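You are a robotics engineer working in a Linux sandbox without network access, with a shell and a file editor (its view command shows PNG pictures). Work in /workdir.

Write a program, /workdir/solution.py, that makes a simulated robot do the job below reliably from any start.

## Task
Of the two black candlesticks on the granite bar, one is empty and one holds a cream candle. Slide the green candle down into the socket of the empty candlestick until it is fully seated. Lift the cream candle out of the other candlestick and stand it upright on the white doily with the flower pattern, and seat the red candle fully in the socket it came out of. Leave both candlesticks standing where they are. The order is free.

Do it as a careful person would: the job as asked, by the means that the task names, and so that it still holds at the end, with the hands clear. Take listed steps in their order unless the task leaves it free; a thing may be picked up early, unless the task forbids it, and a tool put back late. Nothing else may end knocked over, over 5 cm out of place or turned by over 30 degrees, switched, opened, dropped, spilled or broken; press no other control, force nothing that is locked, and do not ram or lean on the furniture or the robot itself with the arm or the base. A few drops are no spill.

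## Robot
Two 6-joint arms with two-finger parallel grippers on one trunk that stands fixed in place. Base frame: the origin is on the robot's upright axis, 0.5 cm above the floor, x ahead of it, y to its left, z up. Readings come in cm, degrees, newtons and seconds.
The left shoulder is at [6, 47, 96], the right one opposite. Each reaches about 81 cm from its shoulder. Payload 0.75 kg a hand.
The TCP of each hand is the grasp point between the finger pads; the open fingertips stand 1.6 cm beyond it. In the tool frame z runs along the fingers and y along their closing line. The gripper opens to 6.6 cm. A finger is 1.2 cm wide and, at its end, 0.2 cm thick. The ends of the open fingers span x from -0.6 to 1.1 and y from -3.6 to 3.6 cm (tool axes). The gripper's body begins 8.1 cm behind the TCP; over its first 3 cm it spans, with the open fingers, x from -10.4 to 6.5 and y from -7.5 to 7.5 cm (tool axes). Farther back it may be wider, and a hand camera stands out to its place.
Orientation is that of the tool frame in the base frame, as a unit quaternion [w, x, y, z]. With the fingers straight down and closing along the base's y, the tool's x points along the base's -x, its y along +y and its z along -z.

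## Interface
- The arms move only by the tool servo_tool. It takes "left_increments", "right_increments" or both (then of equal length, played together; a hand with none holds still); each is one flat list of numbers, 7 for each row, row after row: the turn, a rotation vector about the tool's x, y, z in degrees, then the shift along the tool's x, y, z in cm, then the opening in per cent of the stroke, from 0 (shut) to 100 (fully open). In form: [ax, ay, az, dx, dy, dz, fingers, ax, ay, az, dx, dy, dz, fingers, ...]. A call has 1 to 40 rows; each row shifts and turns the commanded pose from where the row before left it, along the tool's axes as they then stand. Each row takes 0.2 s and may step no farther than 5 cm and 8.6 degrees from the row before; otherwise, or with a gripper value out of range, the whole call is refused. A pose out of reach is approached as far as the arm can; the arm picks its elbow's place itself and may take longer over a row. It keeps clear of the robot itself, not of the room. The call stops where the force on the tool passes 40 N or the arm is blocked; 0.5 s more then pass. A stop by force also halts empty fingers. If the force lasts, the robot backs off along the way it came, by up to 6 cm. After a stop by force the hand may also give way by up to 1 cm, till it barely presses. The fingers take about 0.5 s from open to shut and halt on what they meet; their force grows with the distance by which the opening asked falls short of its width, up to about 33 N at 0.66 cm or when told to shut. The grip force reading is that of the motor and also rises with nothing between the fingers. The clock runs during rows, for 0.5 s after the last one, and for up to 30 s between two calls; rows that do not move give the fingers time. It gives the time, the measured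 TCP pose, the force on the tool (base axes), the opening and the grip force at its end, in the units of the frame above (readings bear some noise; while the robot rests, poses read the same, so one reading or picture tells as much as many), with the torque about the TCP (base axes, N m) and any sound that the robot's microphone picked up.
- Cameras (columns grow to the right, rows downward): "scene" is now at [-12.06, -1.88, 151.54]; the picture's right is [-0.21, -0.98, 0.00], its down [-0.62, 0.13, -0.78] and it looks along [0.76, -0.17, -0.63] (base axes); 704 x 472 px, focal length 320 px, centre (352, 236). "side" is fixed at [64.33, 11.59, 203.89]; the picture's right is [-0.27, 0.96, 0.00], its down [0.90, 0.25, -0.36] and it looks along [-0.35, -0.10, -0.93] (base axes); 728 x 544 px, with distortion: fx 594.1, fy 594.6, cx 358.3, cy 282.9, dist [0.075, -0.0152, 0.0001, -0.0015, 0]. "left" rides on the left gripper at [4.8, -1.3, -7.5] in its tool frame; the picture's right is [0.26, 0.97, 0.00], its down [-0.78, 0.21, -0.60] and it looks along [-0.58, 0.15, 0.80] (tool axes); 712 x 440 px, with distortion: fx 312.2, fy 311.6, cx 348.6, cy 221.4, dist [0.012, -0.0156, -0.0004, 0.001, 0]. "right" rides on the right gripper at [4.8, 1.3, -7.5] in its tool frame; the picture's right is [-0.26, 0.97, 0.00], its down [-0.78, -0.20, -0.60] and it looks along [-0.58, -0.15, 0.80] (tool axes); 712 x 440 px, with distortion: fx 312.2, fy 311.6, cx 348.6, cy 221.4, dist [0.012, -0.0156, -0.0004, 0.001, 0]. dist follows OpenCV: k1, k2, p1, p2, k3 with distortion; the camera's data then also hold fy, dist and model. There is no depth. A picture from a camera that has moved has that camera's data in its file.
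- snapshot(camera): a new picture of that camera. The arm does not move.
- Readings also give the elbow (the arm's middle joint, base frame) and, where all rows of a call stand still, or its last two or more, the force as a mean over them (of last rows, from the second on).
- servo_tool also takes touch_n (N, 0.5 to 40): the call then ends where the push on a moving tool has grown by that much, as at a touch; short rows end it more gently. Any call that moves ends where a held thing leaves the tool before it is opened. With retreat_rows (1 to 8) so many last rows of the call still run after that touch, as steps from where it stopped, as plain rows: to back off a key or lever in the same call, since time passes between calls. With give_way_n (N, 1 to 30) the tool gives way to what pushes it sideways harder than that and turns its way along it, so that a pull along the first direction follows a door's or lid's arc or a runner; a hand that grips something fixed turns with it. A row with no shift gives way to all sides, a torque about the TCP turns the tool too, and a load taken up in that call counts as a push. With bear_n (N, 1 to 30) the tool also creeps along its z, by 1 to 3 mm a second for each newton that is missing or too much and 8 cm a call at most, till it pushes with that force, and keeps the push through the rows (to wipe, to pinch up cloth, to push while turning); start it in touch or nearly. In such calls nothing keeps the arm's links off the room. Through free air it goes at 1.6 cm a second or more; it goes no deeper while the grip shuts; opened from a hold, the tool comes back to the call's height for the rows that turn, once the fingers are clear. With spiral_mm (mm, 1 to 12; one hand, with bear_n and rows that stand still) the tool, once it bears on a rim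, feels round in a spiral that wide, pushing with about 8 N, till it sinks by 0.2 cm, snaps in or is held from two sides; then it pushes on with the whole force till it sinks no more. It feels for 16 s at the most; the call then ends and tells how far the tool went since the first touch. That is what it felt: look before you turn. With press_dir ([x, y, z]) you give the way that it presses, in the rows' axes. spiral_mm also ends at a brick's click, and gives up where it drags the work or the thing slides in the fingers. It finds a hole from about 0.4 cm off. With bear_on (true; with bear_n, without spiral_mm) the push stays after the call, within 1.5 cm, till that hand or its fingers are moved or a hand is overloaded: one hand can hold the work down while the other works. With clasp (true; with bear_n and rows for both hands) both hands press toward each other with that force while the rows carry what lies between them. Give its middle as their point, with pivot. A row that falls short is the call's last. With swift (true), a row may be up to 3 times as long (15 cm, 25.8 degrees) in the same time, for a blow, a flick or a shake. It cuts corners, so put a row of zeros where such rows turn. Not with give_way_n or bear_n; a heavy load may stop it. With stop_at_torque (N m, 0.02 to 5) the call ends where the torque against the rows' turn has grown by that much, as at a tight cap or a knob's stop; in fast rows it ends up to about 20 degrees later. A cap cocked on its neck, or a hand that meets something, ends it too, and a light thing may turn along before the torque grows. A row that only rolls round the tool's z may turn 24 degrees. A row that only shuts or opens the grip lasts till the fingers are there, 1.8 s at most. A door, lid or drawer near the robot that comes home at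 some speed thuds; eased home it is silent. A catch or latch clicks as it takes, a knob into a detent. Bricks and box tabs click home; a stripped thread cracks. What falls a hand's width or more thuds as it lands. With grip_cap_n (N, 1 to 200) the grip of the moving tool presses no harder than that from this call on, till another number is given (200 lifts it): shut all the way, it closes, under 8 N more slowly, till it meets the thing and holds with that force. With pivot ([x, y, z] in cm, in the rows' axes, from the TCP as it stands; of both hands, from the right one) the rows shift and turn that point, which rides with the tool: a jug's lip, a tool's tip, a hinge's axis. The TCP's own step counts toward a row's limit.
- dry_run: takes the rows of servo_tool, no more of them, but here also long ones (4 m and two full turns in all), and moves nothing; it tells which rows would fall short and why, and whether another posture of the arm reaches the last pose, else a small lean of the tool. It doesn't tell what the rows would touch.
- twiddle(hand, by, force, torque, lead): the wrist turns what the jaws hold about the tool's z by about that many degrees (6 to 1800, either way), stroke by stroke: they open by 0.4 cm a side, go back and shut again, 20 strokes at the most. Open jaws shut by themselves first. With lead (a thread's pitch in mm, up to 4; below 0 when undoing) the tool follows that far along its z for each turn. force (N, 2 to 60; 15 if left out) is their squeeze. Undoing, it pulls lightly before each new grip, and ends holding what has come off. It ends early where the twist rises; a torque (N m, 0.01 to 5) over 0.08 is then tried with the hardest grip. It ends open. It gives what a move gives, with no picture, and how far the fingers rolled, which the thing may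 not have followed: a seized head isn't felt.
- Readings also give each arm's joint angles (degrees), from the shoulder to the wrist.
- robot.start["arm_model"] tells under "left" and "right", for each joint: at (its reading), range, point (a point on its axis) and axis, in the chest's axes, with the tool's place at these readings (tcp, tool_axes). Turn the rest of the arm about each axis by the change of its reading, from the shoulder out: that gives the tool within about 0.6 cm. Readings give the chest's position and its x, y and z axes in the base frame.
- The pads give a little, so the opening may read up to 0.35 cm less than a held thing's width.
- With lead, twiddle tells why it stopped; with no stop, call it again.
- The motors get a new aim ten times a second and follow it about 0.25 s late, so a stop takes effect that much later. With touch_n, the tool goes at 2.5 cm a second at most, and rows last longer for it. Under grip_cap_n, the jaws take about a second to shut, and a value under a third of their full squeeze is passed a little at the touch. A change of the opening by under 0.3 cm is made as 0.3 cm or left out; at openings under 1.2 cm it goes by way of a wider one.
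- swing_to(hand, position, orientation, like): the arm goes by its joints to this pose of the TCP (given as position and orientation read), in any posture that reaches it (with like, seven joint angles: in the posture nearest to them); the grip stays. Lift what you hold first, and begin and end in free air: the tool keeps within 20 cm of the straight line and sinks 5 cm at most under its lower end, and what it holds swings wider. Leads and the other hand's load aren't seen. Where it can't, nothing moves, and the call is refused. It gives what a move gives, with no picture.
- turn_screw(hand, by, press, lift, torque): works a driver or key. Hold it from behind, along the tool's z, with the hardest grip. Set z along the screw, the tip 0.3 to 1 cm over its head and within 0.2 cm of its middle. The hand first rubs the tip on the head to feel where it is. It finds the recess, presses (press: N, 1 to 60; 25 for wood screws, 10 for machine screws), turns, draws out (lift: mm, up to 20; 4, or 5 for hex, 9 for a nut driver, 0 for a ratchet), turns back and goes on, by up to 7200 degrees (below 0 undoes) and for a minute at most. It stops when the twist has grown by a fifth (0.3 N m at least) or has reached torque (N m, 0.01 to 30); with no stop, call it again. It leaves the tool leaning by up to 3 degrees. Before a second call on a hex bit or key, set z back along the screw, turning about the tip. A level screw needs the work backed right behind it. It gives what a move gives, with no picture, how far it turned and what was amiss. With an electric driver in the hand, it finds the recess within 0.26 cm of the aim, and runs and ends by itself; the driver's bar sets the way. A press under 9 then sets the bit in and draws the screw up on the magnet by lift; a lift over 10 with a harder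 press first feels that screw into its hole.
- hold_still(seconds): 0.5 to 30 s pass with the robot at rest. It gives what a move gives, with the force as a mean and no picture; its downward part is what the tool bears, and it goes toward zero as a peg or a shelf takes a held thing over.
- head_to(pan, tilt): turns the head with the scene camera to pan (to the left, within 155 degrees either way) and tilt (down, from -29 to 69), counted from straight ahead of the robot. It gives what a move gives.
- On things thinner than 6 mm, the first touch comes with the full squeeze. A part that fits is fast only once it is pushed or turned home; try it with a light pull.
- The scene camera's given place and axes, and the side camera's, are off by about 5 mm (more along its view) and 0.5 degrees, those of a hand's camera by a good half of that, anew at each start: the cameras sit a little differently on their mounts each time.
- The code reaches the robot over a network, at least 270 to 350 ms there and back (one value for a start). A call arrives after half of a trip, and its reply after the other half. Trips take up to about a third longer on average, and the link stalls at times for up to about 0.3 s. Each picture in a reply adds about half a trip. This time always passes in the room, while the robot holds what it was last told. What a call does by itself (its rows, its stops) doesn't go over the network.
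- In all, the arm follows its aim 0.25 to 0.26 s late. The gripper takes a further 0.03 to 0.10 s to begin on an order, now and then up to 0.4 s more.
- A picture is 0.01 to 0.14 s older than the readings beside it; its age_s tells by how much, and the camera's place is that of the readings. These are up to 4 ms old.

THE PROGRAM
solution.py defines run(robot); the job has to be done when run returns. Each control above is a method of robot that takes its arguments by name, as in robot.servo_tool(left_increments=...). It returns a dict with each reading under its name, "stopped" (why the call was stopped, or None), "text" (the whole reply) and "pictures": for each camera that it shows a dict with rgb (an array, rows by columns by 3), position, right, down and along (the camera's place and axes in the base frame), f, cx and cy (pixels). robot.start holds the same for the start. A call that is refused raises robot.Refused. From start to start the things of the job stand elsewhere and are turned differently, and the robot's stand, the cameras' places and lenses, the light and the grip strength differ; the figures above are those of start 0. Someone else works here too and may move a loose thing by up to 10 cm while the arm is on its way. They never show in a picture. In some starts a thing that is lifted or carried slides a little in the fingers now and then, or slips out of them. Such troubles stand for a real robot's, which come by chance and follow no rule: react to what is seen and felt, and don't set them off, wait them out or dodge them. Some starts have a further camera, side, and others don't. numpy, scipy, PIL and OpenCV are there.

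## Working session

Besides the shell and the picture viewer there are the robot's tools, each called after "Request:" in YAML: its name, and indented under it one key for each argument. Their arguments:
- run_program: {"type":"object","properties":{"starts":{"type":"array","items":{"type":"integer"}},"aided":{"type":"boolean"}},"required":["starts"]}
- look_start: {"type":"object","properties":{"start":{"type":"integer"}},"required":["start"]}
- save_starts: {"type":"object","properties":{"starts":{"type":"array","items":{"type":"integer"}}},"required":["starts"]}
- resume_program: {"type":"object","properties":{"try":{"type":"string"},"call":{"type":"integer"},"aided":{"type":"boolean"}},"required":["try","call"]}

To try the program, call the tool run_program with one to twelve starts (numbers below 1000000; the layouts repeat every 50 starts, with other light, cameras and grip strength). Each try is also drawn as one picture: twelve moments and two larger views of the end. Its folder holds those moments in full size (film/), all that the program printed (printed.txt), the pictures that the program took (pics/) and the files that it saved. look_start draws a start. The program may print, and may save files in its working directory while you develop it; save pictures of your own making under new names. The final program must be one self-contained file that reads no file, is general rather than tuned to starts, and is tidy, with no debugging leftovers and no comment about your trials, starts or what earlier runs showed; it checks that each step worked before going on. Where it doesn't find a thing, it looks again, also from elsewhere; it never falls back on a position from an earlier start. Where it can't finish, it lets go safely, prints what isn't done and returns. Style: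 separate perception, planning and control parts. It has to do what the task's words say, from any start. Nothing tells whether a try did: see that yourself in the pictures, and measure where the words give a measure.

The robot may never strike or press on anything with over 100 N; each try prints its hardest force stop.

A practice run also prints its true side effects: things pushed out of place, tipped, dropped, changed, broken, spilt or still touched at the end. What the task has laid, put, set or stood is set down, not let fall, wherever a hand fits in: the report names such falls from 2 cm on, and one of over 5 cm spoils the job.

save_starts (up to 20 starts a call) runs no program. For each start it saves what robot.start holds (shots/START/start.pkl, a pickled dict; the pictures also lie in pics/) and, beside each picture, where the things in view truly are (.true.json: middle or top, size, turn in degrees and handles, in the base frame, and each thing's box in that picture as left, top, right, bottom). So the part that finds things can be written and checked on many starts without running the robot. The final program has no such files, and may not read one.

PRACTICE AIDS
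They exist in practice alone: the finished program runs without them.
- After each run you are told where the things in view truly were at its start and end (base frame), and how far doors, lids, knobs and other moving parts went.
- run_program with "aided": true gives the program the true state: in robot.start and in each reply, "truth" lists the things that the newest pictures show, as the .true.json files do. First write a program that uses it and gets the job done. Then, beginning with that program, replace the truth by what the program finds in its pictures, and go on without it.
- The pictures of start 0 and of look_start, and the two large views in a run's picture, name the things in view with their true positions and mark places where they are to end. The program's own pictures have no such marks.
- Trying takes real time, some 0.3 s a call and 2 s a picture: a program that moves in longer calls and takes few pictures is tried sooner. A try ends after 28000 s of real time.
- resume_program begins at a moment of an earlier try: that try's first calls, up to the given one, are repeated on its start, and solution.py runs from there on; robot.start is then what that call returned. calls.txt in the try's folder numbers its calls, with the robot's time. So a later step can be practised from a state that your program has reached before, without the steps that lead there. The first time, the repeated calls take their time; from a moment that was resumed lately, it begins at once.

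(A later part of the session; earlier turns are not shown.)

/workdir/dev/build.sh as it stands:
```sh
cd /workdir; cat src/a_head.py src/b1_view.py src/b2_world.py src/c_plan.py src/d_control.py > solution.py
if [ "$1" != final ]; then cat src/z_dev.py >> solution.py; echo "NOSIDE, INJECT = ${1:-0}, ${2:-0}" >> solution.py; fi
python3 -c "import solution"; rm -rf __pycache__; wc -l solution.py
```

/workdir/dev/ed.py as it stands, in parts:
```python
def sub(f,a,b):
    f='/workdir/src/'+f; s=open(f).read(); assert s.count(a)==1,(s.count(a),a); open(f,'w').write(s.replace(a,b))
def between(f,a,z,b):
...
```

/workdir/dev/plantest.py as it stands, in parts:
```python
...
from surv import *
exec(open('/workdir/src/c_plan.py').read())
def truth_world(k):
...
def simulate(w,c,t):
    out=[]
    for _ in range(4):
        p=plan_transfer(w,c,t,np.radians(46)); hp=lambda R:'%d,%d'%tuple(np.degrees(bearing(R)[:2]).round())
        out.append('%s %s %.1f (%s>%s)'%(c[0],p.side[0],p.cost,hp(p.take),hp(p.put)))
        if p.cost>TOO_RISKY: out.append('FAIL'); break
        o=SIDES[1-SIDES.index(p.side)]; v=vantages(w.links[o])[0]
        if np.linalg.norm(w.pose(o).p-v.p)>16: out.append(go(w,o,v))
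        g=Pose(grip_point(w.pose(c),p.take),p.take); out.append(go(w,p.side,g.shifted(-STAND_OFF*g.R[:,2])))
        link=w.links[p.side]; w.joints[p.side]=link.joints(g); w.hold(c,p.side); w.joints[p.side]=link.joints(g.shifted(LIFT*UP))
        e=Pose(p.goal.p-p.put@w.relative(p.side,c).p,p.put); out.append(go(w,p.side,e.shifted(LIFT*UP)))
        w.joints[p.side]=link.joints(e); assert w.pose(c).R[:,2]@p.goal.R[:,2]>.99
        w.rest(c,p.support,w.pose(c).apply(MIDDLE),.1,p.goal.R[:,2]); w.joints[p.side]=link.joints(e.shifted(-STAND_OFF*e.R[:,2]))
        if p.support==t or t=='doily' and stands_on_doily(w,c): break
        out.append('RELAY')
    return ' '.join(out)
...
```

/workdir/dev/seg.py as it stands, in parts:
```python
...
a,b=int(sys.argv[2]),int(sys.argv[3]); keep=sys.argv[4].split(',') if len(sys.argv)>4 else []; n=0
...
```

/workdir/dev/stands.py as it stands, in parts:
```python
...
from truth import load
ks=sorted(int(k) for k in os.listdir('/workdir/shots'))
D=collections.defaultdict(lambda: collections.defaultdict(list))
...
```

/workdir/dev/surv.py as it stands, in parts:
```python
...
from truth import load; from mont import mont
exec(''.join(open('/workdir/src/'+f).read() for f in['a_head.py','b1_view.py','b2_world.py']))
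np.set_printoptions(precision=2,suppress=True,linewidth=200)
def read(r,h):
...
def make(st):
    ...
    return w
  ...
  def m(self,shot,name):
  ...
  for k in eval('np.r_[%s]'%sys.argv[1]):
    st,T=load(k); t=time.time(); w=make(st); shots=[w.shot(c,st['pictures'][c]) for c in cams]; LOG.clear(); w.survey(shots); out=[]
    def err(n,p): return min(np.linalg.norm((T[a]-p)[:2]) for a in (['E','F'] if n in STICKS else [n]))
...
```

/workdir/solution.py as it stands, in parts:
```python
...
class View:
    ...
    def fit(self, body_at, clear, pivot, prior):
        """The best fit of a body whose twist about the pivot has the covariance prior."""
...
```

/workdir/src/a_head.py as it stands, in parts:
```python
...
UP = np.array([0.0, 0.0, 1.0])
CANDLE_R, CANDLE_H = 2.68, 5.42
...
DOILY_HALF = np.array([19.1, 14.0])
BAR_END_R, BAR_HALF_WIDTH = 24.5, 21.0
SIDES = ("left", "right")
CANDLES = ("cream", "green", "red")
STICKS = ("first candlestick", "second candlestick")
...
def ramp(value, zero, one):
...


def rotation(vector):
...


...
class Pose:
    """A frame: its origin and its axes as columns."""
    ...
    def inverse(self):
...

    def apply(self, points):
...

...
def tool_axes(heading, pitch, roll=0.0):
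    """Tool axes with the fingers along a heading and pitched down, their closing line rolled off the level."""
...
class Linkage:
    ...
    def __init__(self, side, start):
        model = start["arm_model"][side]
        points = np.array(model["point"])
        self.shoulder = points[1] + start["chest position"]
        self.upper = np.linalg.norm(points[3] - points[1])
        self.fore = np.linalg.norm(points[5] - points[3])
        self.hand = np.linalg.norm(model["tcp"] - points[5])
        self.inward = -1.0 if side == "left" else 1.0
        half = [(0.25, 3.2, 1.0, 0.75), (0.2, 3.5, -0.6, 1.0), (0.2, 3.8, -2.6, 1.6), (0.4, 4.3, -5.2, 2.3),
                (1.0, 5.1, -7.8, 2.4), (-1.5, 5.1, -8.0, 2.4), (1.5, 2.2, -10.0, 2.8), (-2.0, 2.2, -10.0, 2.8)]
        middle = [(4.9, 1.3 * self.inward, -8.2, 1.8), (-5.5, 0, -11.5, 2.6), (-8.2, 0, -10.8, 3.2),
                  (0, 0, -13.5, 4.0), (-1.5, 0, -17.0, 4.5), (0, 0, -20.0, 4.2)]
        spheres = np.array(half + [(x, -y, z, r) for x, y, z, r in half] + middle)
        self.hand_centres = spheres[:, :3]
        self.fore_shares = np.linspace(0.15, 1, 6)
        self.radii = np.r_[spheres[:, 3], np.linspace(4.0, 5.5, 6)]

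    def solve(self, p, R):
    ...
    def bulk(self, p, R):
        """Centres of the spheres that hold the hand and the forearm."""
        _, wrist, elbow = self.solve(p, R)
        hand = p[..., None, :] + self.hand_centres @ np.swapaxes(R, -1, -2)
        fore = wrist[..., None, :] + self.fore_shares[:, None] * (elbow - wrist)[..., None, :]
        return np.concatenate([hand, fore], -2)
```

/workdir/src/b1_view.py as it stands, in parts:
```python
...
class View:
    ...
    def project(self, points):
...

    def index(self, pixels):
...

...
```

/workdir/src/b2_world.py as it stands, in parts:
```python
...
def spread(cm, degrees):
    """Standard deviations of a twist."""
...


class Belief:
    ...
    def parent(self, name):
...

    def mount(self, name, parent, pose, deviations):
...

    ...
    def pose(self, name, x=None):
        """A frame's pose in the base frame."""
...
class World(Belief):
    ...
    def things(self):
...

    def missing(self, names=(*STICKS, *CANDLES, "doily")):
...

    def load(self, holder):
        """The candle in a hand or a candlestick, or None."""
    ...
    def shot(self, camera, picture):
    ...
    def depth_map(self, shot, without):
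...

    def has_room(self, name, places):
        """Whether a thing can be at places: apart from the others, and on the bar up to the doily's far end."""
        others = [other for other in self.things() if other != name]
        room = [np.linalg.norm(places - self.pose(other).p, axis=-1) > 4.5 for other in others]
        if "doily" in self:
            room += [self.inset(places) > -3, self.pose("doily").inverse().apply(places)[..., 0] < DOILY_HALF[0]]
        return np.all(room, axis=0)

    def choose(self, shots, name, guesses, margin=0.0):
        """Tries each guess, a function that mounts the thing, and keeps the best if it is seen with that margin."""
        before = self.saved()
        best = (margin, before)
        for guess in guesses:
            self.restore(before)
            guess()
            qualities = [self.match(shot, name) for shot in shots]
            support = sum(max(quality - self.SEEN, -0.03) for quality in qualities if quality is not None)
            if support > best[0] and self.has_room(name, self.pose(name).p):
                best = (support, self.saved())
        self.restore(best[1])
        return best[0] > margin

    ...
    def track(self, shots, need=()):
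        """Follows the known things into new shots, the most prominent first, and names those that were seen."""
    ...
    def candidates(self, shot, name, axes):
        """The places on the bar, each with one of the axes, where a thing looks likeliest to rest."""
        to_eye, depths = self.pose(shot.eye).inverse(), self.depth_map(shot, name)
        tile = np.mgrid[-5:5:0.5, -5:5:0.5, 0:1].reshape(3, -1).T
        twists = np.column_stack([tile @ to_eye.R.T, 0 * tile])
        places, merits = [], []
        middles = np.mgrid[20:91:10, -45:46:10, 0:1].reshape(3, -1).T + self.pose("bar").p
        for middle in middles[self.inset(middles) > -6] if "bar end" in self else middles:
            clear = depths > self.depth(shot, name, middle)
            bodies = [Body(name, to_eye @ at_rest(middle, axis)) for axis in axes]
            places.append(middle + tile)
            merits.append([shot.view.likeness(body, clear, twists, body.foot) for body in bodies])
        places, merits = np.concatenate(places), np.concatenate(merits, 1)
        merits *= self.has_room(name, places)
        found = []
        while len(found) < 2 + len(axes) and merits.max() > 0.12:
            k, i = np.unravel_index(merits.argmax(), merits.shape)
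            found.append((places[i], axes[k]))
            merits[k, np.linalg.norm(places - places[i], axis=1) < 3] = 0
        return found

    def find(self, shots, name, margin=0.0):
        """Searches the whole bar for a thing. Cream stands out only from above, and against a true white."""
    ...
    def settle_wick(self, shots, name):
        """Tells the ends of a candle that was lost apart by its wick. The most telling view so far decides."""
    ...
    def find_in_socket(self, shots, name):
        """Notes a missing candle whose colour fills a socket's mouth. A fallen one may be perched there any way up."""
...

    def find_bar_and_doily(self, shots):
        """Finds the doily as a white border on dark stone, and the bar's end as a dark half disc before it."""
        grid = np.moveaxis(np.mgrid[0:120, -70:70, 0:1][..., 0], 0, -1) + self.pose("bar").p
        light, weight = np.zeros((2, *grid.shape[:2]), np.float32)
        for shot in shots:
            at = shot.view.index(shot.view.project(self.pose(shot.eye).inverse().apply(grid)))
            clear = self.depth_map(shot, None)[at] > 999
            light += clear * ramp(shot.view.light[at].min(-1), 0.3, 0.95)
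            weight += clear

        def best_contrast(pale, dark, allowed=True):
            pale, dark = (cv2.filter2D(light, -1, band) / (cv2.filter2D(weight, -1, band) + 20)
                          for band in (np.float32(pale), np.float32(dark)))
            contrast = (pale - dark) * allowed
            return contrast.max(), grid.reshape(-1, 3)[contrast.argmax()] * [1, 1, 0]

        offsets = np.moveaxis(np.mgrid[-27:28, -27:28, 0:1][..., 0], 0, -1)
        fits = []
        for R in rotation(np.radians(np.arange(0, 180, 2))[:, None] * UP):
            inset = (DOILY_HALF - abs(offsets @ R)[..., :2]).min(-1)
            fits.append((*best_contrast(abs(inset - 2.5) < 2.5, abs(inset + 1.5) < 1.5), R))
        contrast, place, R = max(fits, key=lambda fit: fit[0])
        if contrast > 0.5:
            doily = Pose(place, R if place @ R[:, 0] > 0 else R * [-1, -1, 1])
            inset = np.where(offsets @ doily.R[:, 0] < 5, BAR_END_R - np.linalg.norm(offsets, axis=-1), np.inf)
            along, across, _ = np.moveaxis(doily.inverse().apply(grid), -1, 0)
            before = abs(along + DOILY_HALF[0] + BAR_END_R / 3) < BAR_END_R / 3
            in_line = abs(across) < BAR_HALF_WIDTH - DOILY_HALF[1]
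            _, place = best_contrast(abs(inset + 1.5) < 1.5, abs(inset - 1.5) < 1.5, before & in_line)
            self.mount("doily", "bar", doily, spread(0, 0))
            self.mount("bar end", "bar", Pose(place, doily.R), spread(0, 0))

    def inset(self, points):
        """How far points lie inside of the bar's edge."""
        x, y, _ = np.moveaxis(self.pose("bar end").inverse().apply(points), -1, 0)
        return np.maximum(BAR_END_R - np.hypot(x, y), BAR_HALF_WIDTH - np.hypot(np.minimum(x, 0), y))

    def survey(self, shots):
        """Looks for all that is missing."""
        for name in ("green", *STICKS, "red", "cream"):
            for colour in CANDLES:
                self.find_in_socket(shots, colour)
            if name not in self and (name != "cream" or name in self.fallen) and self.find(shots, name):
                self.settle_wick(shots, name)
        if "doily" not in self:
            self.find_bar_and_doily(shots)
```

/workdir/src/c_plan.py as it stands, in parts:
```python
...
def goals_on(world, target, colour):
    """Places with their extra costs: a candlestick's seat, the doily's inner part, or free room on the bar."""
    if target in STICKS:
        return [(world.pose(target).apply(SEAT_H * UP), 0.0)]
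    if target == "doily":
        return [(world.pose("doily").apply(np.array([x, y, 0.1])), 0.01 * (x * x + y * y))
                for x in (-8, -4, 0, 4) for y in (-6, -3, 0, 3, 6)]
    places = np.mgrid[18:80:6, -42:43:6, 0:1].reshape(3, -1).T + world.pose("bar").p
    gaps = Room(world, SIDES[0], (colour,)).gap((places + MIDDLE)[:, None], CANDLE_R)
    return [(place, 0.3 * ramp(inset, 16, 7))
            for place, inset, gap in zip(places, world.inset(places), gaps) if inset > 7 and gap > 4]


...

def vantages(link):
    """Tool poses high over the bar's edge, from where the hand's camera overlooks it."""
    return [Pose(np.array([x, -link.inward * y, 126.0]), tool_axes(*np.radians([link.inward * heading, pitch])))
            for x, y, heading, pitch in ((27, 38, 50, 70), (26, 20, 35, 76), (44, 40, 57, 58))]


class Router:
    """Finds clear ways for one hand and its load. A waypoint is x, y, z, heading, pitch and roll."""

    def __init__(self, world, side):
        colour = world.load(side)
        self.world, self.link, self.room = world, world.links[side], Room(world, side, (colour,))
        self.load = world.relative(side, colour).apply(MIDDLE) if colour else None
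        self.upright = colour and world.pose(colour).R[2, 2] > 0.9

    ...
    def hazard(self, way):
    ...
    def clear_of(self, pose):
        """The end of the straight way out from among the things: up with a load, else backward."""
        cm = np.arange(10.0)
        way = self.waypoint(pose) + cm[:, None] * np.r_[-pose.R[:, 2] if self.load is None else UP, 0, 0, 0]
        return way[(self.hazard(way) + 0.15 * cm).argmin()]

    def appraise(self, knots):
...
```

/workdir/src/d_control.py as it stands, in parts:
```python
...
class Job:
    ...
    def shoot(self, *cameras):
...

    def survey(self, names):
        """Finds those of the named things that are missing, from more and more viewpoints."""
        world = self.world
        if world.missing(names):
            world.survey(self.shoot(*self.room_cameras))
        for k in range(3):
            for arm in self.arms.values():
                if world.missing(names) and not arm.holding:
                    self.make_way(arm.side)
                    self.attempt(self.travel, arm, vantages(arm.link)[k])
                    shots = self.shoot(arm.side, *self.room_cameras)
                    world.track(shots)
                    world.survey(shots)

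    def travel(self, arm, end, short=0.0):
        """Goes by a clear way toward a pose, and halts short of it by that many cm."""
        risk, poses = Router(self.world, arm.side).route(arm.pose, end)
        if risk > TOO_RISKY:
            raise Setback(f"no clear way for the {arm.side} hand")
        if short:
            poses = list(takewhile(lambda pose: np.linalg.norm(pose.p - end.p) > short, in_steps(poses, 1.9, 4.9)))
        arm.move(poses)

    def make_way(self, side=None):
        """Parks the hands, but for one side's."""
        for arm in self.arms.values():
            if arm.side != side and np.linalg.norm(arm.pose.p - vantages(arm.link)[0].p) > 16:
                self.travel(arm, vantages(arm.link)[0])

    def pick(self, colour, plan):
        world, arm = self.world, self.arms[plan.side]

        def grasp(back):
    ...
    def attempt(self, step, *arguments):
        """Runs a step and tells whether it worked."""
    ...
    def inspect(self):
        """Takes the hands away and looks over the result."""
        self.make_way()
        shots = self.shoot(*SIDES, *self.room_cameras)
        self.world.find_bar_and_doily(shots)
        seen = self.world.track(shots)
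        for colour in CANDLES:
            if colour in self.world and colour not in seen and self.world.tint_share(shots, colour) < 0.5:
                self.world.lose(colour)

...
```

View /workdir/dev/m.png

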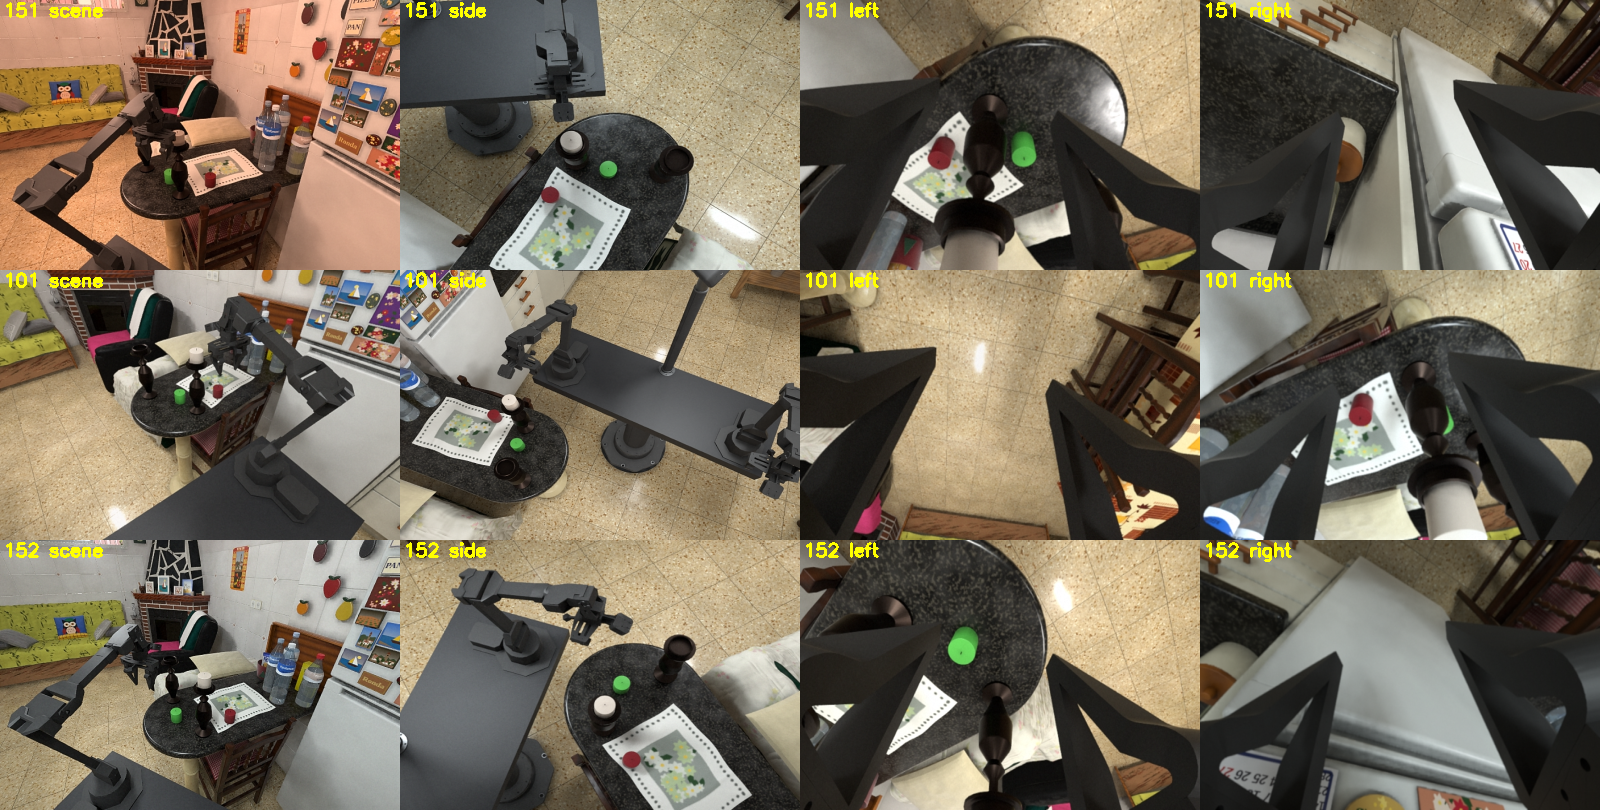

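```bash
cd /workdir && bash dev/build.sh 0 && cat > dev/doilyfirst.py <<'EOF'
import sys,os,time; sys.path.insert(0,'/workdir/dev')
from surv import *
cv2.setNumThreads(1)
def go(w,shot,T):
    grid=np.moveaxis(np.mgrid[0:120,-120:120,0:1][...,0],0,-1)+w.pose("bar").p
    at=shot.view.index(shot.view.project(w.pose(shot.eye).inverse().apply(grid)))
    clear=w.depth_map(shot,None)[at]>999
    light=np.float32(clear*ramp(shot.view.light[at].min(-1),.3,.95)); weight=np.float32(clear)
    offsets=np.moveaxis(np.mgrid[-27:28,-27:28,0:1][...,0],0,-1); C=[]
    for R in rotation(np.radians(np.arange(0,180,2))[:,None]*UP):
        inset=(DOILY_HALF-abs(offsets@R)[...,:2]).min(-1)
        p,d=(cv2.filter2D(light,-1,b)/(cv2.filter2D(weight,-1,b)+20) for b in(np.float32(abs(inset-2.5)<2.5),np.float32(abs(inset+1.5)<1.5)))
        C.append(p-d)
    C=np.array(C); dist=np.linalg.norm((grid-T['corners'].mean(0))[...,:2],axis=-1)
    c=T['corners']; yaw=np.degrees(np.arctan2(*(c[1]-c[0])[1::-1])); ok=(abs((np.arange(0,180,2)-yaw+90)%180-90)<12)[:,None,None]&(dist<6)
    far=~((abs((np.arange(0,180,2)-yaw+90)%180-90)<25)[:,None,None]&(dist<12))
    i=np.unravel_index((C*far).argmax(),C.shape)
    return (C*ok).max(),(C*far).max(),dist[i[1:]]
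ks=sorted(int(k) for k in os.listdir('/workdir/shots'))[int(sys.argv[1])::2]
for k in ks:
    st,T=load(k); w=make(st)
    print(k,*['%.2f %.2f %.0f'%go(w,w.shot(c,st['pictures'][c]),T) for c in('scene','side')],flush=True)
EOF
export OMP_NUM_THREADS=1 OPENBLAS_NUM_THREADS=1; python3 dev/doilyfirst.py 0 > /tmp/a.txt & python3 dev/doilyfirst.py 1 > /tmp/b.txt; wait; python3 - <<'EOF'
import numpy as np
np.set_printoptions(precision=2,suppress=True,linewidth=200)
a=np.vstack([np.loadtxt('/tmp/a.txt'),np.loadtxt('/tmp/b.txt')])
for j in (1,4):
    print('true',np.percentile(a[:,j],[0,5,50,100]),'false',np.percentile(a[:,j+1],[0,50,95,100]))
    print(a[np.argsort(a[:,j]-a[:,j+1])[:5]][:,[0,j,j+1,j+2]])
EOF
```

```text
1564 solution.py
true [0.49 0.52 0.6  0.81] false [0.4  0.58 0.67 0.7 ]
[[176.     0.53   0.69  82.  ]
 [ 51.     0.5    0.65  72.  ]
 [ 39.     0.57   0.7   74.  ]
 [  4.     0.57   0.69  84.  ]
 [ 23.     0.55   0.67  79.  ]]
true [0.62 0.72 0.77 0.81] false [0.41 0.54 0.66 0.72]
[[ 17.     0.68   0.72  63.  ]
 [167.     0.62   0.62 102.  ]
 [109.     0.73   0.7   66.  ]
 [129.     0.73   0.69  67.  ]
 [ 18.     0.73   0.68  63.  ]]
```

Request:
run_program:
  starts: [47]
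  aided: true

```text
start 47: the program ran to its end; ended at 247 s after 126 calls; force stops 0; side effects: none; picture: runs/030_start47/film.png
truly, at the start (base frame, cm): votive candle middle [30.9, 4.4, 90.2], turned -173.0 degrees; candlestick socket top [40.4, 8.8, 112.6], turned -131.0 degrees; votive candle middle [37.4, -9.2, 115.4], turned -47.0 degrees; lace doily middle [62.9, -19.2, 87.5], its own corners [[38.6, -16.1, 87.5], [66.4, -42.2, 87.6], [86.2, -22.5, 87.5], [58.3, 3.6, 87.5]], 100% lying open; votive candle middle [48.3, -19.6, 90.2], turned -47.0 degrees; candlestick socket top [37.4, -9.2, 112.6], turned -47.0 degrees; candlestick middle [37.4, -9.2, 100.7], turned -47.0 degrees; freezer door middle [43.4, -81.0, 139.1], turned to 0.0 degrees (shut 0.0, open 110.0); candlestick middle [40.4, 8.8, 100.7], turned -131.0 degrees; lid middle [73.2, -42.8, 121.3], turned -87.0 degrees
truly, at the end (base frame, cm): votive candle middle [40.3, 8.9, 115.4], turned 178.0 degrees; candlestick socket top [40.4, 8.8, 112.6], turned -131.0 degrees; votive candle middle [63.1, -18.4, 90.2], turned -56.0 degrees; lace doily middle [62.9, -19.2, 87.5], its own corners [[38.6, -16.1, 87.5], [66.4, -42.2, 87.6], [86.2, -22.5, 87.5], [58.3, 3.6, 87.5]], 100% lying open; votive candle middle [37.5, -9.4, 115.4], turned -49.0 degrees; candlestick socket top [37.4, -9.2, 112.6], turned -47.0 degrees; candlestick middle [37.4, -9.2, 100.7], turned -47.0 degrees; village magnet middle [59.0, -62.5, 122.9], turned -137.0 degrees; candlestick middle [40.4, 8.8, 100.7], turned -131.0 degrees; village magnet middle [59.5, -61.8, 138.7], turned -137.0 degrees; flower magnet middle [41.4, -78.7, 117.5], turned -137.0 degrees
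truly, parts that move: freezer door turns from 0 (shut) to 110 (open) degrees: 0 at the start, 0 to 0 on the way, 0 at the end
[38] Setback: the green candle isn't as planned for
[84] Setback: stopped in row 6 (right hand): the held thing left the tool; the commanded pose is now the measured one
[126] Done: the green and red candles are seated and the cream one stands on the doily.
[126] end t=245 cpu=44
```

```bash
cd /workdir && cp old/v5/solution.py solution.py && python3 - <<'EOF'
s=open('dev/doilyfirst.py').read()
s=s.replace("light=np.float32(clear*ramp(shot.view.light[at].min(-1),.3,.95))","light=np.float32(clear*(ramp(shot.view.light[at].min(-1),.3,.95)-.5))")
s=s.replace("cv2.filter2D(light,-1,b)/(cv2.filter2D(weight,-1,b)+20)","cv2.filter2D(light,-1,b/b.sum(),borderType=cv2.BORDER_CONSTANT)")
open('dev/doilyfirst.py','w').write(s)
EOF
export OMP_NUM_THREADS=1 OPENBLAS_NUM_THREADS=1; python3 dev/doilyfirst.py 0 > /tmp/a.txt & python3 dev/doilyfirst.py 1 > /tmp/b.txt; wait; cat > dev/dsum.py <<'EOF'
import numpy as np
np.set_printoptions(precision=2,suppress=True,linewidth=200)
a=np.vstack([np.loadtxt('/tmp/a.txt'),np.loadtxt('/tmp/b.txt')])
for j in (1,4):
    print('true',np.percentile(a[:,j],[0,5,50,100]),'false',np.percentile(a[:,j+1],[0,50,95,100]))
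    print(a[np.argsort(a[:,j]-a[:,j+1])[:6]][:,[0,j,j+1,j+2]])
EOF
python3 dev/dsum.py; cat dev/seg.py | head -30; grep -n "TRUE" runs/030_start47/dev.txt | cut -c1-260
```

```text
true [0.47 0.52 0.62 0.83] false [0.36 0.43 0.49 0.5 ]
[[163.     0.51   0.45  10.  ]
 [191.     0.53   0.47  53.  ]
 [125.     0.54   0.47  54.  ]
 [158.     0.57   0.49  49.  ]
 [ 51.     0.51   0.43  55.  ]
 [134.     0.51   0.43  10.  ]]
true [0.49 0.51 0.76 0.84] false [0.33 0.42 0.46 0.49]
[[ 198.      0.52    0.43    6.  ]
 [ 174.      0.5     0.39    7.  ]
 [ 138.      0.51    0.4     6.  ]
 [ 171.      0.51    0.4     7.  ]
 [ 451.      0.5     0.38    7.  ]
 [1001.      0.53    0.4     7.  ]]
import sys,re
# seg.py RUN first last [names]
a,b=int(sys.argv[2]),int(sys.argv[3]); keep=sys.argv[4].split(',') if len(sys.argv)>4 else []; n=0
for l in open('runs/%s/dev.txt'%sys.argv[1]):
    l=l.rstrip(); m=re.match(r'(?:LOOK \d+ call|   move|   trim|   sink) (\d+)',l)
    if m: n=int(m[1])
    if a<=n<=b:
        if l.startswith('     err'):
            if not keep: continue
            l='  err '+' '.join(x for x in re.findall(r'\w+\[[^\]]*\](?: tilt \S+)?',l) if x[:2] in keep+['TR'])+(l[l.index('[(['):] if '[([' in l else '')
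        if l.startswith('     seated') and not any(k in l for k in keep): continue
        print(re.sub(r'array|(?<=[ \[]) +','',l)[:230])
29:     err fi[ 0.12  0.   -0.11] se[ 0.28  0.09 -0.13] cr[ 0.14 -0.01 -0.16] tilt 1/0 gr[ 0.16  0.1  -0.1 ] re[ 0.14  0.04 -0.09] TRUE[0.1  0.   4.15] 
84:     err fi[ 0.02 -0.   -0.13] se[ 0.2   0.06 -0.16] cr[ 0.1  -0.27 -0.12] gr[ 0.21 -0.06 -0.03] tilt 2/4 re[ 0.02  0.01 -0.1 ] TRUE[-0.3   0.1   3.95] 
89:     err fi[ 0.02  0.01 -0.13] se[ 0.19  0.06 -0.15] cr[ 0.11 -0.26 -0.11] gr[ 0.21 -0.03 -0.  ] tilt 1/2 re[ 0.01  0.02 -0.09] TRUE[0.1  0.   2.35] 
95:     err fi[ 0.02  0.02 -0.13] se[ 0.19  0.07 -0.14] cr[ 0.11 -0.26 -0.1 ] gr[ 0.25  0.02 -0.04] tilt 0/1 re[ 0.01  0.03 -0.09] TRUE[-0.1   0.    1.75] 
102:     err fi[ 0.01  0.02 -0.14] se[ 0.25 -0.14 -0.15] cr[ 0.09 -0.26 -0.12] gr[ 0.33 -0.09 -0.2 ] tilt 1/2 re[-0.    0.02 -0.1 ] TRUE[-0.2   0.1   0.15] 
168:     err fi[-0.01 -0.11 -0.06] se[ 0.14 -0.06 -0.07] cr[-0.07 -0.27 -0.01] gr[ 0.18 -0.09 -0.11] tilt 1/0 re[-0.09 -0.04  0.14] tilt 3/2 TRUE[-0.1  -0.2   3.85] 
174:     err fi[-0.02 -0.11 -0.05] se[ 0.14 -0.07 -0.07] cr[-0.08 -0.27 -0.  ] gr[ 0.17 -0.09 -0.1 ] tilt 1/0 re[-0.06 -0.08  0.04] tilt 1/3 TRUE[-0.1   0.    2.15] 
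180:     err fi[-0.02 -0.11 -0.05] se[ 0.14 -0.07 -0.07] cr[-0.09 -0.27 -0.  ] gr[ 0.17 -0.09 -0.1 ] tilt 1/0 re[-0.06 -0.11  0.05] tilt 3/3 TRUE[ 0.1  -0.1   1.75] 
186:     err fi[-0.03 -0.12 -0.04] se[ 0.13 -0.08 -0.07] cr[-0.09 -0.27 -0.  ] gr[ 0.17 -0.1  -0.1 ] tilt 1/0 re[-0.06 -0.14  0.04] tilt 3/4 TRUE[ 0.1  -0.2   0.15] 
```

```bash
cd /workdir && cat > dev/doily2.py <<'EOF'
import sys,os,time,pickle; sys.path.insert(0,'/workdir/dev')
from surv import *
ks=sorted(int(k) for k in os.listdir('/workdir/shots')); D={}
for k in ks:
    st,T=load(k); w=make(st)
    for c in('scene','side'):
        shot=w.shot(c,st['pictures'][c])
        grid=np.moveaxis(np.mgrid[0:120,-120:120,0:1][...,0],0,-1)+w.pose("bar").p
        at=shot.view.index(shot.view.project(w.pose(shot.eye).inverse().apply(grid)))
        D[k,c]=(w.depth_map(shot,None)[at]>999,np.float32(shot.view.light[at]),T['corners'],shot.view.pale)
pickle.dump(D,open('/tmp/doily.pkl','wb'))
ims=[]
for key in[(191,'scene'),(158,'scene'),(101,'scene'),(151,'scene'),(198,'side'),(451,'side')]:
    cl,li,_,_=D[key]; im=np.uint8((li*190).clip(0,255))[...,::-1].copy(); im[~cl]=(120,0,0)
    ims.append(cv2.resize(im[::-1,::-1],None,fx=2,fy=2,interpolation=cv2.INTER_NEAREST))
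cv2.imwrite('/workdir/dev/m.png',np.vstack([np.hstack(ims[:3]),np.hstack(ims[3:])]))
EOF
python3 dev/doily2.py
```

```text
(no output)
```

View /workdir/dev/m.png

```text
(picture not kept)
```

```bash
cd /workdir && cmp solution.py old/v5/solution.py && ls -la /tmp/doily.pkl && cat > dev/doily3.py <<'EOF'
import sys,os,time,pickle; sys.path.insert(0,'/workdir/dev')
from surv import *
cv2.setNumThreads(1)
D=pickle.load(open('/tmp/doily.pkl','rb')); cam=sys.argv[1]
grid=np.moveaxis(np.mgrid[0:120,-120:120,0:1][...,0],0,-1)
offsets=np.moveaxis(np.mgrid[-27:28,-27:28,0:1][...,0],0,-1)
A=np.arange(0,180,4); insets=[(DOILY_HALF-abs(offsets@R)[...,:2]).min(-1) for R in rotation(np.radians(A)[:,None]*UP)]
band=lambda i,m,h:np.float32((abs(i-m)<h)/(abs(i-m)<h).sum())
f=lambda im,k:cv2.filter2D(np.float32(im),-1,k,borderType=cv2.BORDER_CONSTANT)
res={}
for (k,c),(cl,li,co,_) in D.items():
    if c!=cam: continue
    light=cl*(ramp(li.min(-1),.3,.95)-.5); lin=cl*(ramp(li.min(-1),.3,1.2)-.5)
    green=cl*ramp(np.log(li[...,1]/li[...,0]),0.0,0.08)
    base=np.array([f(light,band(i,2.5,2.5)-band(i,-1.5,1.5)) for i in insets])
    V={'base':base,
       'ring':base+.5*np.array([f(light,band(i,3.5,1.5)-band(i,7,1)) for i in insets]),
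       'lin':np.array([f(lin,1.5*band(i,2.5,2.5)-band(i,-1.5,1.5)-.5*band(i,7,1)) for i in insets]),
       'green':base+.3*np.array([f(green,band(i,11,4)-band(i,2.5,2.5)) for i in insets])}
    dist=np.linalg.norm((grid-co.mean(0))[...,:2],axis=-1); yaw=np.degrees(np.arctan2(*(co[1]-co[0])[1::-1])); da=abs((A-yaw+90)%180-90)[:,None,None]
    for n,C in V.items(): res.setdefault(n,[]).append(((C*((da<12)&(dist<6))).max(),(C*(dist>25)).max(),(C*(dist<25)*~((da<25)&(dist<12))).max(),k))
for n,r in res.items():
    r=np.array(r); print(cam,n,'true',np.percentile(r[:,0],[0,5,50]),'elsewhere',np.percentile(r[:,1],[50,95,100]),'margins',(r[:,0]-r[:,1]).min().round(2),(r[:,0]-r[:,2]).min().round(2),r[r[:,0].argsort()[:4],3])
EOF
export OMP_NUM_THREADS=1 OPENBLAS_NUM_THREADS=1; python3 dev/doily3.py scene & python3 dev/doily3.py side; wait
```

```text
-rw-r--r-- 1 agent agent 119871742 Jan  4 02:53 /tmp/doily.pkl
side base true [0.48 0.51 0.75] elsewhere [0.28 0.35 0.38] margins 0.18 0.09 [  9. 179. 150. 451.]
side ring true [0.46 0.51 0.78] elsewhere [0.28 0.36 0.44] margins 0.17 0.09 [  9. 179. 150. 128.]
side lin true [0.45 0.51 0.76] elsewhere [0.25 0.31 0.34] margins 0.21 0.12 [  9. 179. 150. 128.]
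side green true [0.58 0.64 0.88] elsewhere [0.28 0.38 0.43] margins 0.29 0.13 [1001.  148.    9.  174.]
scene base true [0.47 0.52 0.62] elsewhere [0.41 0.47 0.49] margins 0.06 0.06 [3001.  101.  301.   51.]
scene ring true [0.55 0.59 0.69] elsewhere [0.38 0.46 0.54] margins 0.09 0.13 [167. 115.  17. 120.]
scene lin true [0.52 0.58 0.66] elsewhere [0.29 0.36 0.39] margins 0.22 0.18 [ 101.  301. 3001.  167.]
scene green true [0.51 0.59 0.7 ] elsewhere [0.41 0.47 0.51] margins 0.11 0.08 [3001.  101.  301.   51.]
```

```bash
cd /workdir/dev && cat ed.py && python3 - <<'EOF'
from ed import *
W,P,C,A='b2_world.py','c_plan.py','d_control.py','a_head.py'
# ---- perception
between(W,'    def has_room(self','    def choose(self','''    def has_room(self, name, places):
        """Whether a thing can be at places: on the bar and apart from the others."""
        others = [other for other in self.things() if other != name]
        apart = [np.linalg.norm(places - self.pose(other).p, axis=-1) > 4.5 for other in others]
        return np.all([self.on_bar(places, 3), *apart], axis=0)

''')
sub(W,'''        middles = np.mgrid[20:91:10, -45:46:10, 0:1].reshape(3, -1).T + self.pose("bar").p
        for middle in middles[self.inset(middles) > -6] if "bar end" in self else middles:
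''','''        for middle in self.bar_grid(10, 7):
''')
between(W,'    def find_bar_and_doily(self','    def inset(self','''    def find_bar_and_doily(self, shots):
        """Finds the doily as a white border between its pattern and dark stone, and the bar's round end before it."""
        grid = np.moveaxis(np.mgrid[0:120, -120:120, 0:1][..., 0], 0, -1) + self.pose("bar").p
        light, weight = np.zeros((2, *grid.shape[:2]), np.float32)
        for shot in shots:
            at = shot.view.index(shot.view.project(self.pose(shot.eye).inverse().apply(grid)))
            clear = self.depth_map(shot, None)[at] > 999
            light += clear * (ramp(shot.view.light[at].min(-1), 0.3, 1.2) - 0.5)
            weight += clear
        light /= np.maximum(weight, 1)

        def band(inset, outer, inner):
            mask = (inset > outer) & (inset < inner)
            return mask / mask.sum()

        def best_contrast(kernel, allowed=True):
            contrast = cv2.filter2D(light, -1, np.float32(kernel), borderType=cv2.BORDER_CONSTANT) * allowed
            return contrast.max(), grid.reshape(-1, 3)[contrast.argmax()] * [1, 1, 0]

        offsets = np.moveaxis(np.mgrid[-27:28, -27:28, 0:1][..., 0], 0, -1)
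        fits = []
        for R in rotation(np.radians(np.arange(0, 180, 2))[:, None] * UP):
            inset = (DOILY_HALF - abs(offsets @ R)[..., :2]).min(-1)
            fits.append((*best_contrast(1.5 * band(inset, 0, 5) - band(inset, -3, 0) - 0.5 * band(inset, 6, 8)), R))
        contrast, place, R = max(fits, key=lambda fit: fit[0])
        if contrast > 0.42:
            doily = Pose(place, R if place @ R[:, 0] > 0 else R * [-1, -1, 1])
            inset = np.where(offsets @ doily.R[:, 0] < 5, BAR_END_R - np.linalg.norm(offsets, axis=-1), np.inf)
            along, across, _ = np.moveaxis(doily.inverse().apply(grid), -1, 0)
            before = abs(along + DOILY_HALF[0] + BAR_END_R / 3) < BAR_END_R / 3
            in_line = abs(across) < BAR_HALF_WIDTH - DOILY_HALF[1]
            _, place = best_contrast(band(inset, -3, 0) - band(inset, 0, 3), before & in_line)
            self.mount("doily", "bar", doily, spread(0, 0))
            self.mount("bar end", "bar", Pose(place, doily.R), spread(0, 0))

''')
s=open('../src/'+W).read(); i=s.index('    def survey(self, shots)')
open('../src/'+W,'w').write(s[:i]+'''    def on_bar(self, places, slack):
        """Whether places lie, give or take some cm, on the bar's free part, which ends with the doily."""
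        short_of_end = DOILY_HALF[0] - CANDLE_R - self.pose("doily").inverse().apply(places)[..., 0]
        return np.minimum(self.inset(places), short_of_end) > -slack

    def bar_grid(self, step, slack):
        places = np.mgrid[0:120:step, -120:120:step, 0:1].reshape(3, -1).T + self.pose("bar").p
        return places[self.on_bar(places, slack)]

    def centre(self):
        """The middle of the work: at the doily's near end or, until that is found, straight ahead."""
        if "doily" in self:
            return self.pose("doily").apply(np.array([-DOILY_HALF[0], 0, 0]))
        return self.pose("bar").p + [45, 0, 0]

    def survey(self, shots):
        """Looks for all that is missing. The doily, which tells where the bar is, comes first and is refitted last."""
        unsure = self.missing((*STICKS, "doily"))
        for on_hand in (False, True):
            if "doily" not in self:
                self.find_bar_and_doily([shot for shot in shots if (self.parent(shot.eye) in SIDES) == on_hand])
        if "doily" not in self:
            return
        for name in ("green", *STICKS, "red", "cream"):
            for colour in CANDLES:
                self.find_in_socket(shots, colour)
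            if name not in self and (name != "cream" or name in self.fallen) and self.find(shots, name):
                self.settle_wick(shots, name)
        if unsure:
            self.find_bar_and_doily(shots)


''')
sub(W,'''            contrast = cv2.filter2D(light, -1, np.float32(kernel), borderType=cv2.BORDER_CONSTANT) * allowed
''','''            contrast = cv2.filter2D(light, -1, np.float32(kernel), borderType=cv2.BORDER_CONSTANT)
            contrast = np.where(allowed, contrast, -np.inf)
''')
# ---- arm bulk
sub(A,'''        self.fore_shares = np.linspace(0.15, 1, 6)
        self.radii = np.r_[spheres[:, 3], np.linspace(4.0, 5.5, 6)]
''','''        self.fore_shares, self.upper_shares = np.linspace(0.15, 1, 6), np.linspace(0.2, 0.6, 3)
        self.radii = np.r_[spheres[:, 3], np.linspace(4.0, 5.5, 6), np.full(3, 3.0)]
''')
sub(A,'''that hold the hand and the forearm."""''','''that hold the hand, the forearm and the upper arm."""''')
sub(A,'''        return np.concatenate([hand, fore], -2)''','''        upper = elbow[..., None, :] + self.upper_shares[:, None] * (self.shoulder - elbow)[..., None, :]
        return np.concatenate([hand, fore, upper], -2)''')
# ---- planning
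sub(P,'''    places = np.mgrid[18:80:6, -42:43:6, 0:1].reshape(3, -1).T + world.pose("bar").p
''','''    places = world.bar_grid(6, -7)
''')
sub(P,'''    return [(place, 0.3 * ramp(inset, 16, 7))
            for place, inset, gap in zip(places, world.inset(places), gaps) if inset > 7 and gap > 4]
''','''    return [(place, 0.3 * ramp(world.inset(place), 16, 7)) for place in places[gaps > 4]]
''')
between(P,'def vantages(link)','class Router','''def vantages(world, side):
    """Tool poses high up before a shoulder, from where the hand's camera overlooks the work. It rests at the first."""
    link = world.links[side]
    x, y, _ = world.centre() - link.shoulder
    facing = Pose(link.shoulder, rotation(np.arctan2(y, x) * UP))
    return [facing @ Pose(np.array([ahead, inward * link.inward, 30.0]),
                          tool_axes(*np.radians([heading * link.inward, pitch])))
            for ahead, inward, heading, pitch in ((21, -9.5, 2, 70), (33, 3, -13, 76), (31, -23.5, 9, 58))]


''')
sub(P,'''        """The end of the straight way out from among the things: up with a load, else backward."""
''','''        """The end of the straight way out from among the things: up with a load, else backward.

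        It is a long one while a candlestick may stand anywhere.
        """
''')
sub(P,'''        return way[(self.hazard(way) + 0.15 * cm).argmin()]''','''        return way[(self.hazard(way) + (-0.15 if self.world.missing(STICKS) else 0.15) * cm).argmin()]''')
# ---- control
between(C,'    def survey(self, names)','    def travel(self','''    def near_arms(self):
        """The arms whose hands are near the work, the nearer first. A hand that is far from it is left alone."""
        spans = {side: np.linalg.norm((arm.pose.p - self.world.centre())[:2]) for side, arm in self.arms.items()}
        return [self.arms[side] for side in sorted(SIDES, key=spans.get) if spans[side] < 66]

    def survey(self, names):
        """Finds those of the named things that are missing, from more and more viewpoints."""
        world = self.world
        if world.missing(names):
            world.survey(self.shoot(*self.room_cameras))
        for k in range(3):
            for arm in self.near_arms():
                if world.missing(names) and not arm.holding and (k < 2 or "doily" in world):
                    self.make_way(arm.side)
                    self.attempt(self.travel, arm, vantages(world, arm.side)[k])
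                    self.look_around(arm)

    def look_around(self, arm):
        shots = self.shoot(arm.side, *self.room_cameras)
        self.world.track(shots)
        self.world.survey(shots)

''')
sub(C,'''        for arm in self.arms.values():
            if arm.side != side and np.linalg.norm(arm.pose.p - vantages(arm.link)[0].p) > 16:
                self.travel(arm, vantages(arm.link)[0])
''','''        for arm in self.near_arms():
            rest = vantages(self.world, arm.side)[0]
            if arm.side != side and np.linalg.norm(arm.pose.p - rest.p) > 6:
                self.travel(arm, rest)
''')
sub(C,'''                self.travel(arm, vantages(arm.link)[0])
                shots = self.shoot(arm.side, *self.room_cameras)
                self.world.track(shots)
                self.world.survey(shots)
''','''                self.travel(arm, vantages(self.world, arm.side)[0])
                self.look_around(arm)
''')
sub(C,'''        shots = self.shoot(*SIDES, *self.room_cameras)
        self.world.find_bar_and_doily(shots)
        seen = self.world.track(shots)
''','''        shots = self.shoot(*(arm.side for arm in self.near_arms()), *self.room_cameras)
        seen = self.world.track(shots)
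        self.world.find_bar_and_doily(shots)
''')
EOF
cd .. && sed -i 's/vantages(w.links\[o\])\[0\]/vantages(w,o)[0]/; s/if np.linalg.norm(w.pose(o).p-v.p)>16:/if np.linalg.norm(w.pose(o).p-v.p)>6 and np.linalg.norm((w.pose(o).p-w.centre())[:2])<66:/' dev/plantest.py && diff <(cat old/v5/solution.py) <(cat src/[a-d]*.py) | grep -c '^[<>]'; export OMP_NUM_THREADS=1 OPENBLAS_NUM_THREADS=1; python3 dev/plantest.py 151,101,152,51,5,24 plain & python3 dev/surv.py 151,251,351,401,4001,7301,101,301,3001,152 scene > /tmp/a.txt; wait; cat /tmp/a.txt
```

```text
def sub(f,a,b):
    f='/workdir/src/'+f; s=open(f).read(); assert s.count(a)==1,(s.count(a),a); open(f,'w').write(s.replace(a,b))
def between(f,a,z,b):
    f='/workdir/src/'+f; s=open(f).read(); assert s.count(a)==1,(s.count(a),a); i=s.index(a); j=s.index(z,i+1) if z else len(s); open(f,'w').write(s[:i]+b+s[j:])
130
151 c l 0.7 (0,42>30,42) 0.2 0.7/i11 | g l 0.9 (-42,46>30,46) 0.8 0.7/i9 | r l 0.2 (54,42>0,42) 0.2 0.1/i7 3s
101 c r 0.1 (6,50>6,50) 0.1 0.0/i11 | g r 1.1 (-84,26>12,26) 0.4 0.9/i9 | r r 0.0 (12,46>6,46) 0.2 0.1/i7 3s
152 c l 0.5 (-30,30>-48,30) 0.0 0.5/i11 | g l 0.0 (-30,42>6,42) 0.6 0.1/i9 | r l 0.4 (42,30>-30,30) 0.0 0.3/i1 3s
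51 c r 0.3 (30,38>36,38) 0.2 0.0/i11 | g l 1.1 (-36,26>-42,26) 0.0 0.2 0.7/i9 | r r 0.1 (54,42>30,42) 0.0 0.2 0.1/i7 3s
5 c r 0.0 (54,50>42,50) 0.0 0.2 0.1/i11 | g l 0.7 (-90,26>-42,26) 0.0 0.1 1.5/i8 | r r 0.0 (60,42>54,42) 0.0 0.2 0.1/i7 4s
24 c r 0.8 (60,26>60,26) 0.0 0.1 0.9/i8 | g l 0.0 (-36,46>-30,46) 0.0 0.2 0.1/i4 | r l 0.4 (-6,34>-36,34) 0.3 0.4/i-0 3s
151 fi 0.5 se 0.4 cr XXX gr 0.5 re 0.7 do 0.8 [-27.   1.] yaw 1 z -0.04 2s
251 fi 0.8 se 0.6 cr 0.8 gr 0.8 re 1.1 do 0.8 [-26.   1.] yaw 1 z -0.86 2s
351 fi 1.5 se 1.8 cr XXX gr 1.7 re 1.5 do 2.0 [-26.  -0.] yaw 3 z -0.30 2s
401 fi 1.1 se 1.6 cr XXX gr XXX re 1.3 do 2.0 [-28.   1.] yaw 1 z 0.39 2s
4001 fi 0.4 se 0.4 cr XXX gr 0.5 re 0.5 do 1.1 [-26.   1.] yaw 1 z -0.15 2s
7301 fi 0.4 se 0.4 cr XXX gr 0.3 re 0.2 do 0.3 [-26.   1.] yaw 1 z -0.31 2s
101 fi 0.2 se 0.3 cr 0.2 gr 0.2 re 0.4 do 0.9 [-27.   1.] yaw 0 z 0.57 2s
301 fi 1.3 se 1.6 cr 1.3 gr 1.4 re 1.3 do 1.4 [-26.   2.] yaw 0 z 0.46 2s
3001 fi 1.2 se 1.2 cr 1.2 gr 1.4 re 1.4 do 1.4 [-27.   1.] yaw 2 z -0.01 2s
152 fi 0.7 se 0.4 cr 0.4 gr 0.5 re 0.5 do 0.2 [-26.   2.] yaw 1 z 0.32 2s
```

```bash
cd /workdir/dev && python3 - <<'EOF'
from ed import *
sub('d_control.py','''        """Finds those of the named things that are missing, from more and more viewpoints."""
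''','''        """Finds those of the named things that are missing, from more and more viewpoints.

        The last viewpoint is far out, and safe only once the doily tells where the bottles and the fridge are.
        """
''')
EOF
cd .. && export OMP_NUM_THREADS=1 OPENBLAS_NUM_THREADS=1; K=$(ls shots | sort -n | tr '\n' ','); python3 dev/surv.py $K scene > /tmp/a.txt 2>&1 & python3 dev/surv.py $K scene,side > /tmp/b.txt 2>&1; wait; cat > dev/survsum.py <<'EOF'
import re,numpy as np
np.set_printoptions(precision=1,suppress=True)
for f in('/tmp/a.txt','/tmp/b.txt'):
    R=[]
    for l in open(f):
        if 'XXX' in l or not l.strip()[:1].isdigit(): print(l.rstrip()); continue
        v=[float(x) for x in re.findall(r'-?\d+\.?\d*',l)]; R.append(v)
        if max(v[1:7])>2.4 or v[9]>4 or not(-31<v[7]<-22 and -2<v[8]<6): print(l.rstrip())
    R=np.array(R); print(f,len(R),'median',np.median(R,0)[1:],'max',R.max(0)[1:],'min',R.min(0)[7:9])
EOF
python3 dev/survsum.py
```

```text
Still running in the background as job /tmp/bash_jobs.1000/aad6d2017ac7 (pid 9076).
```

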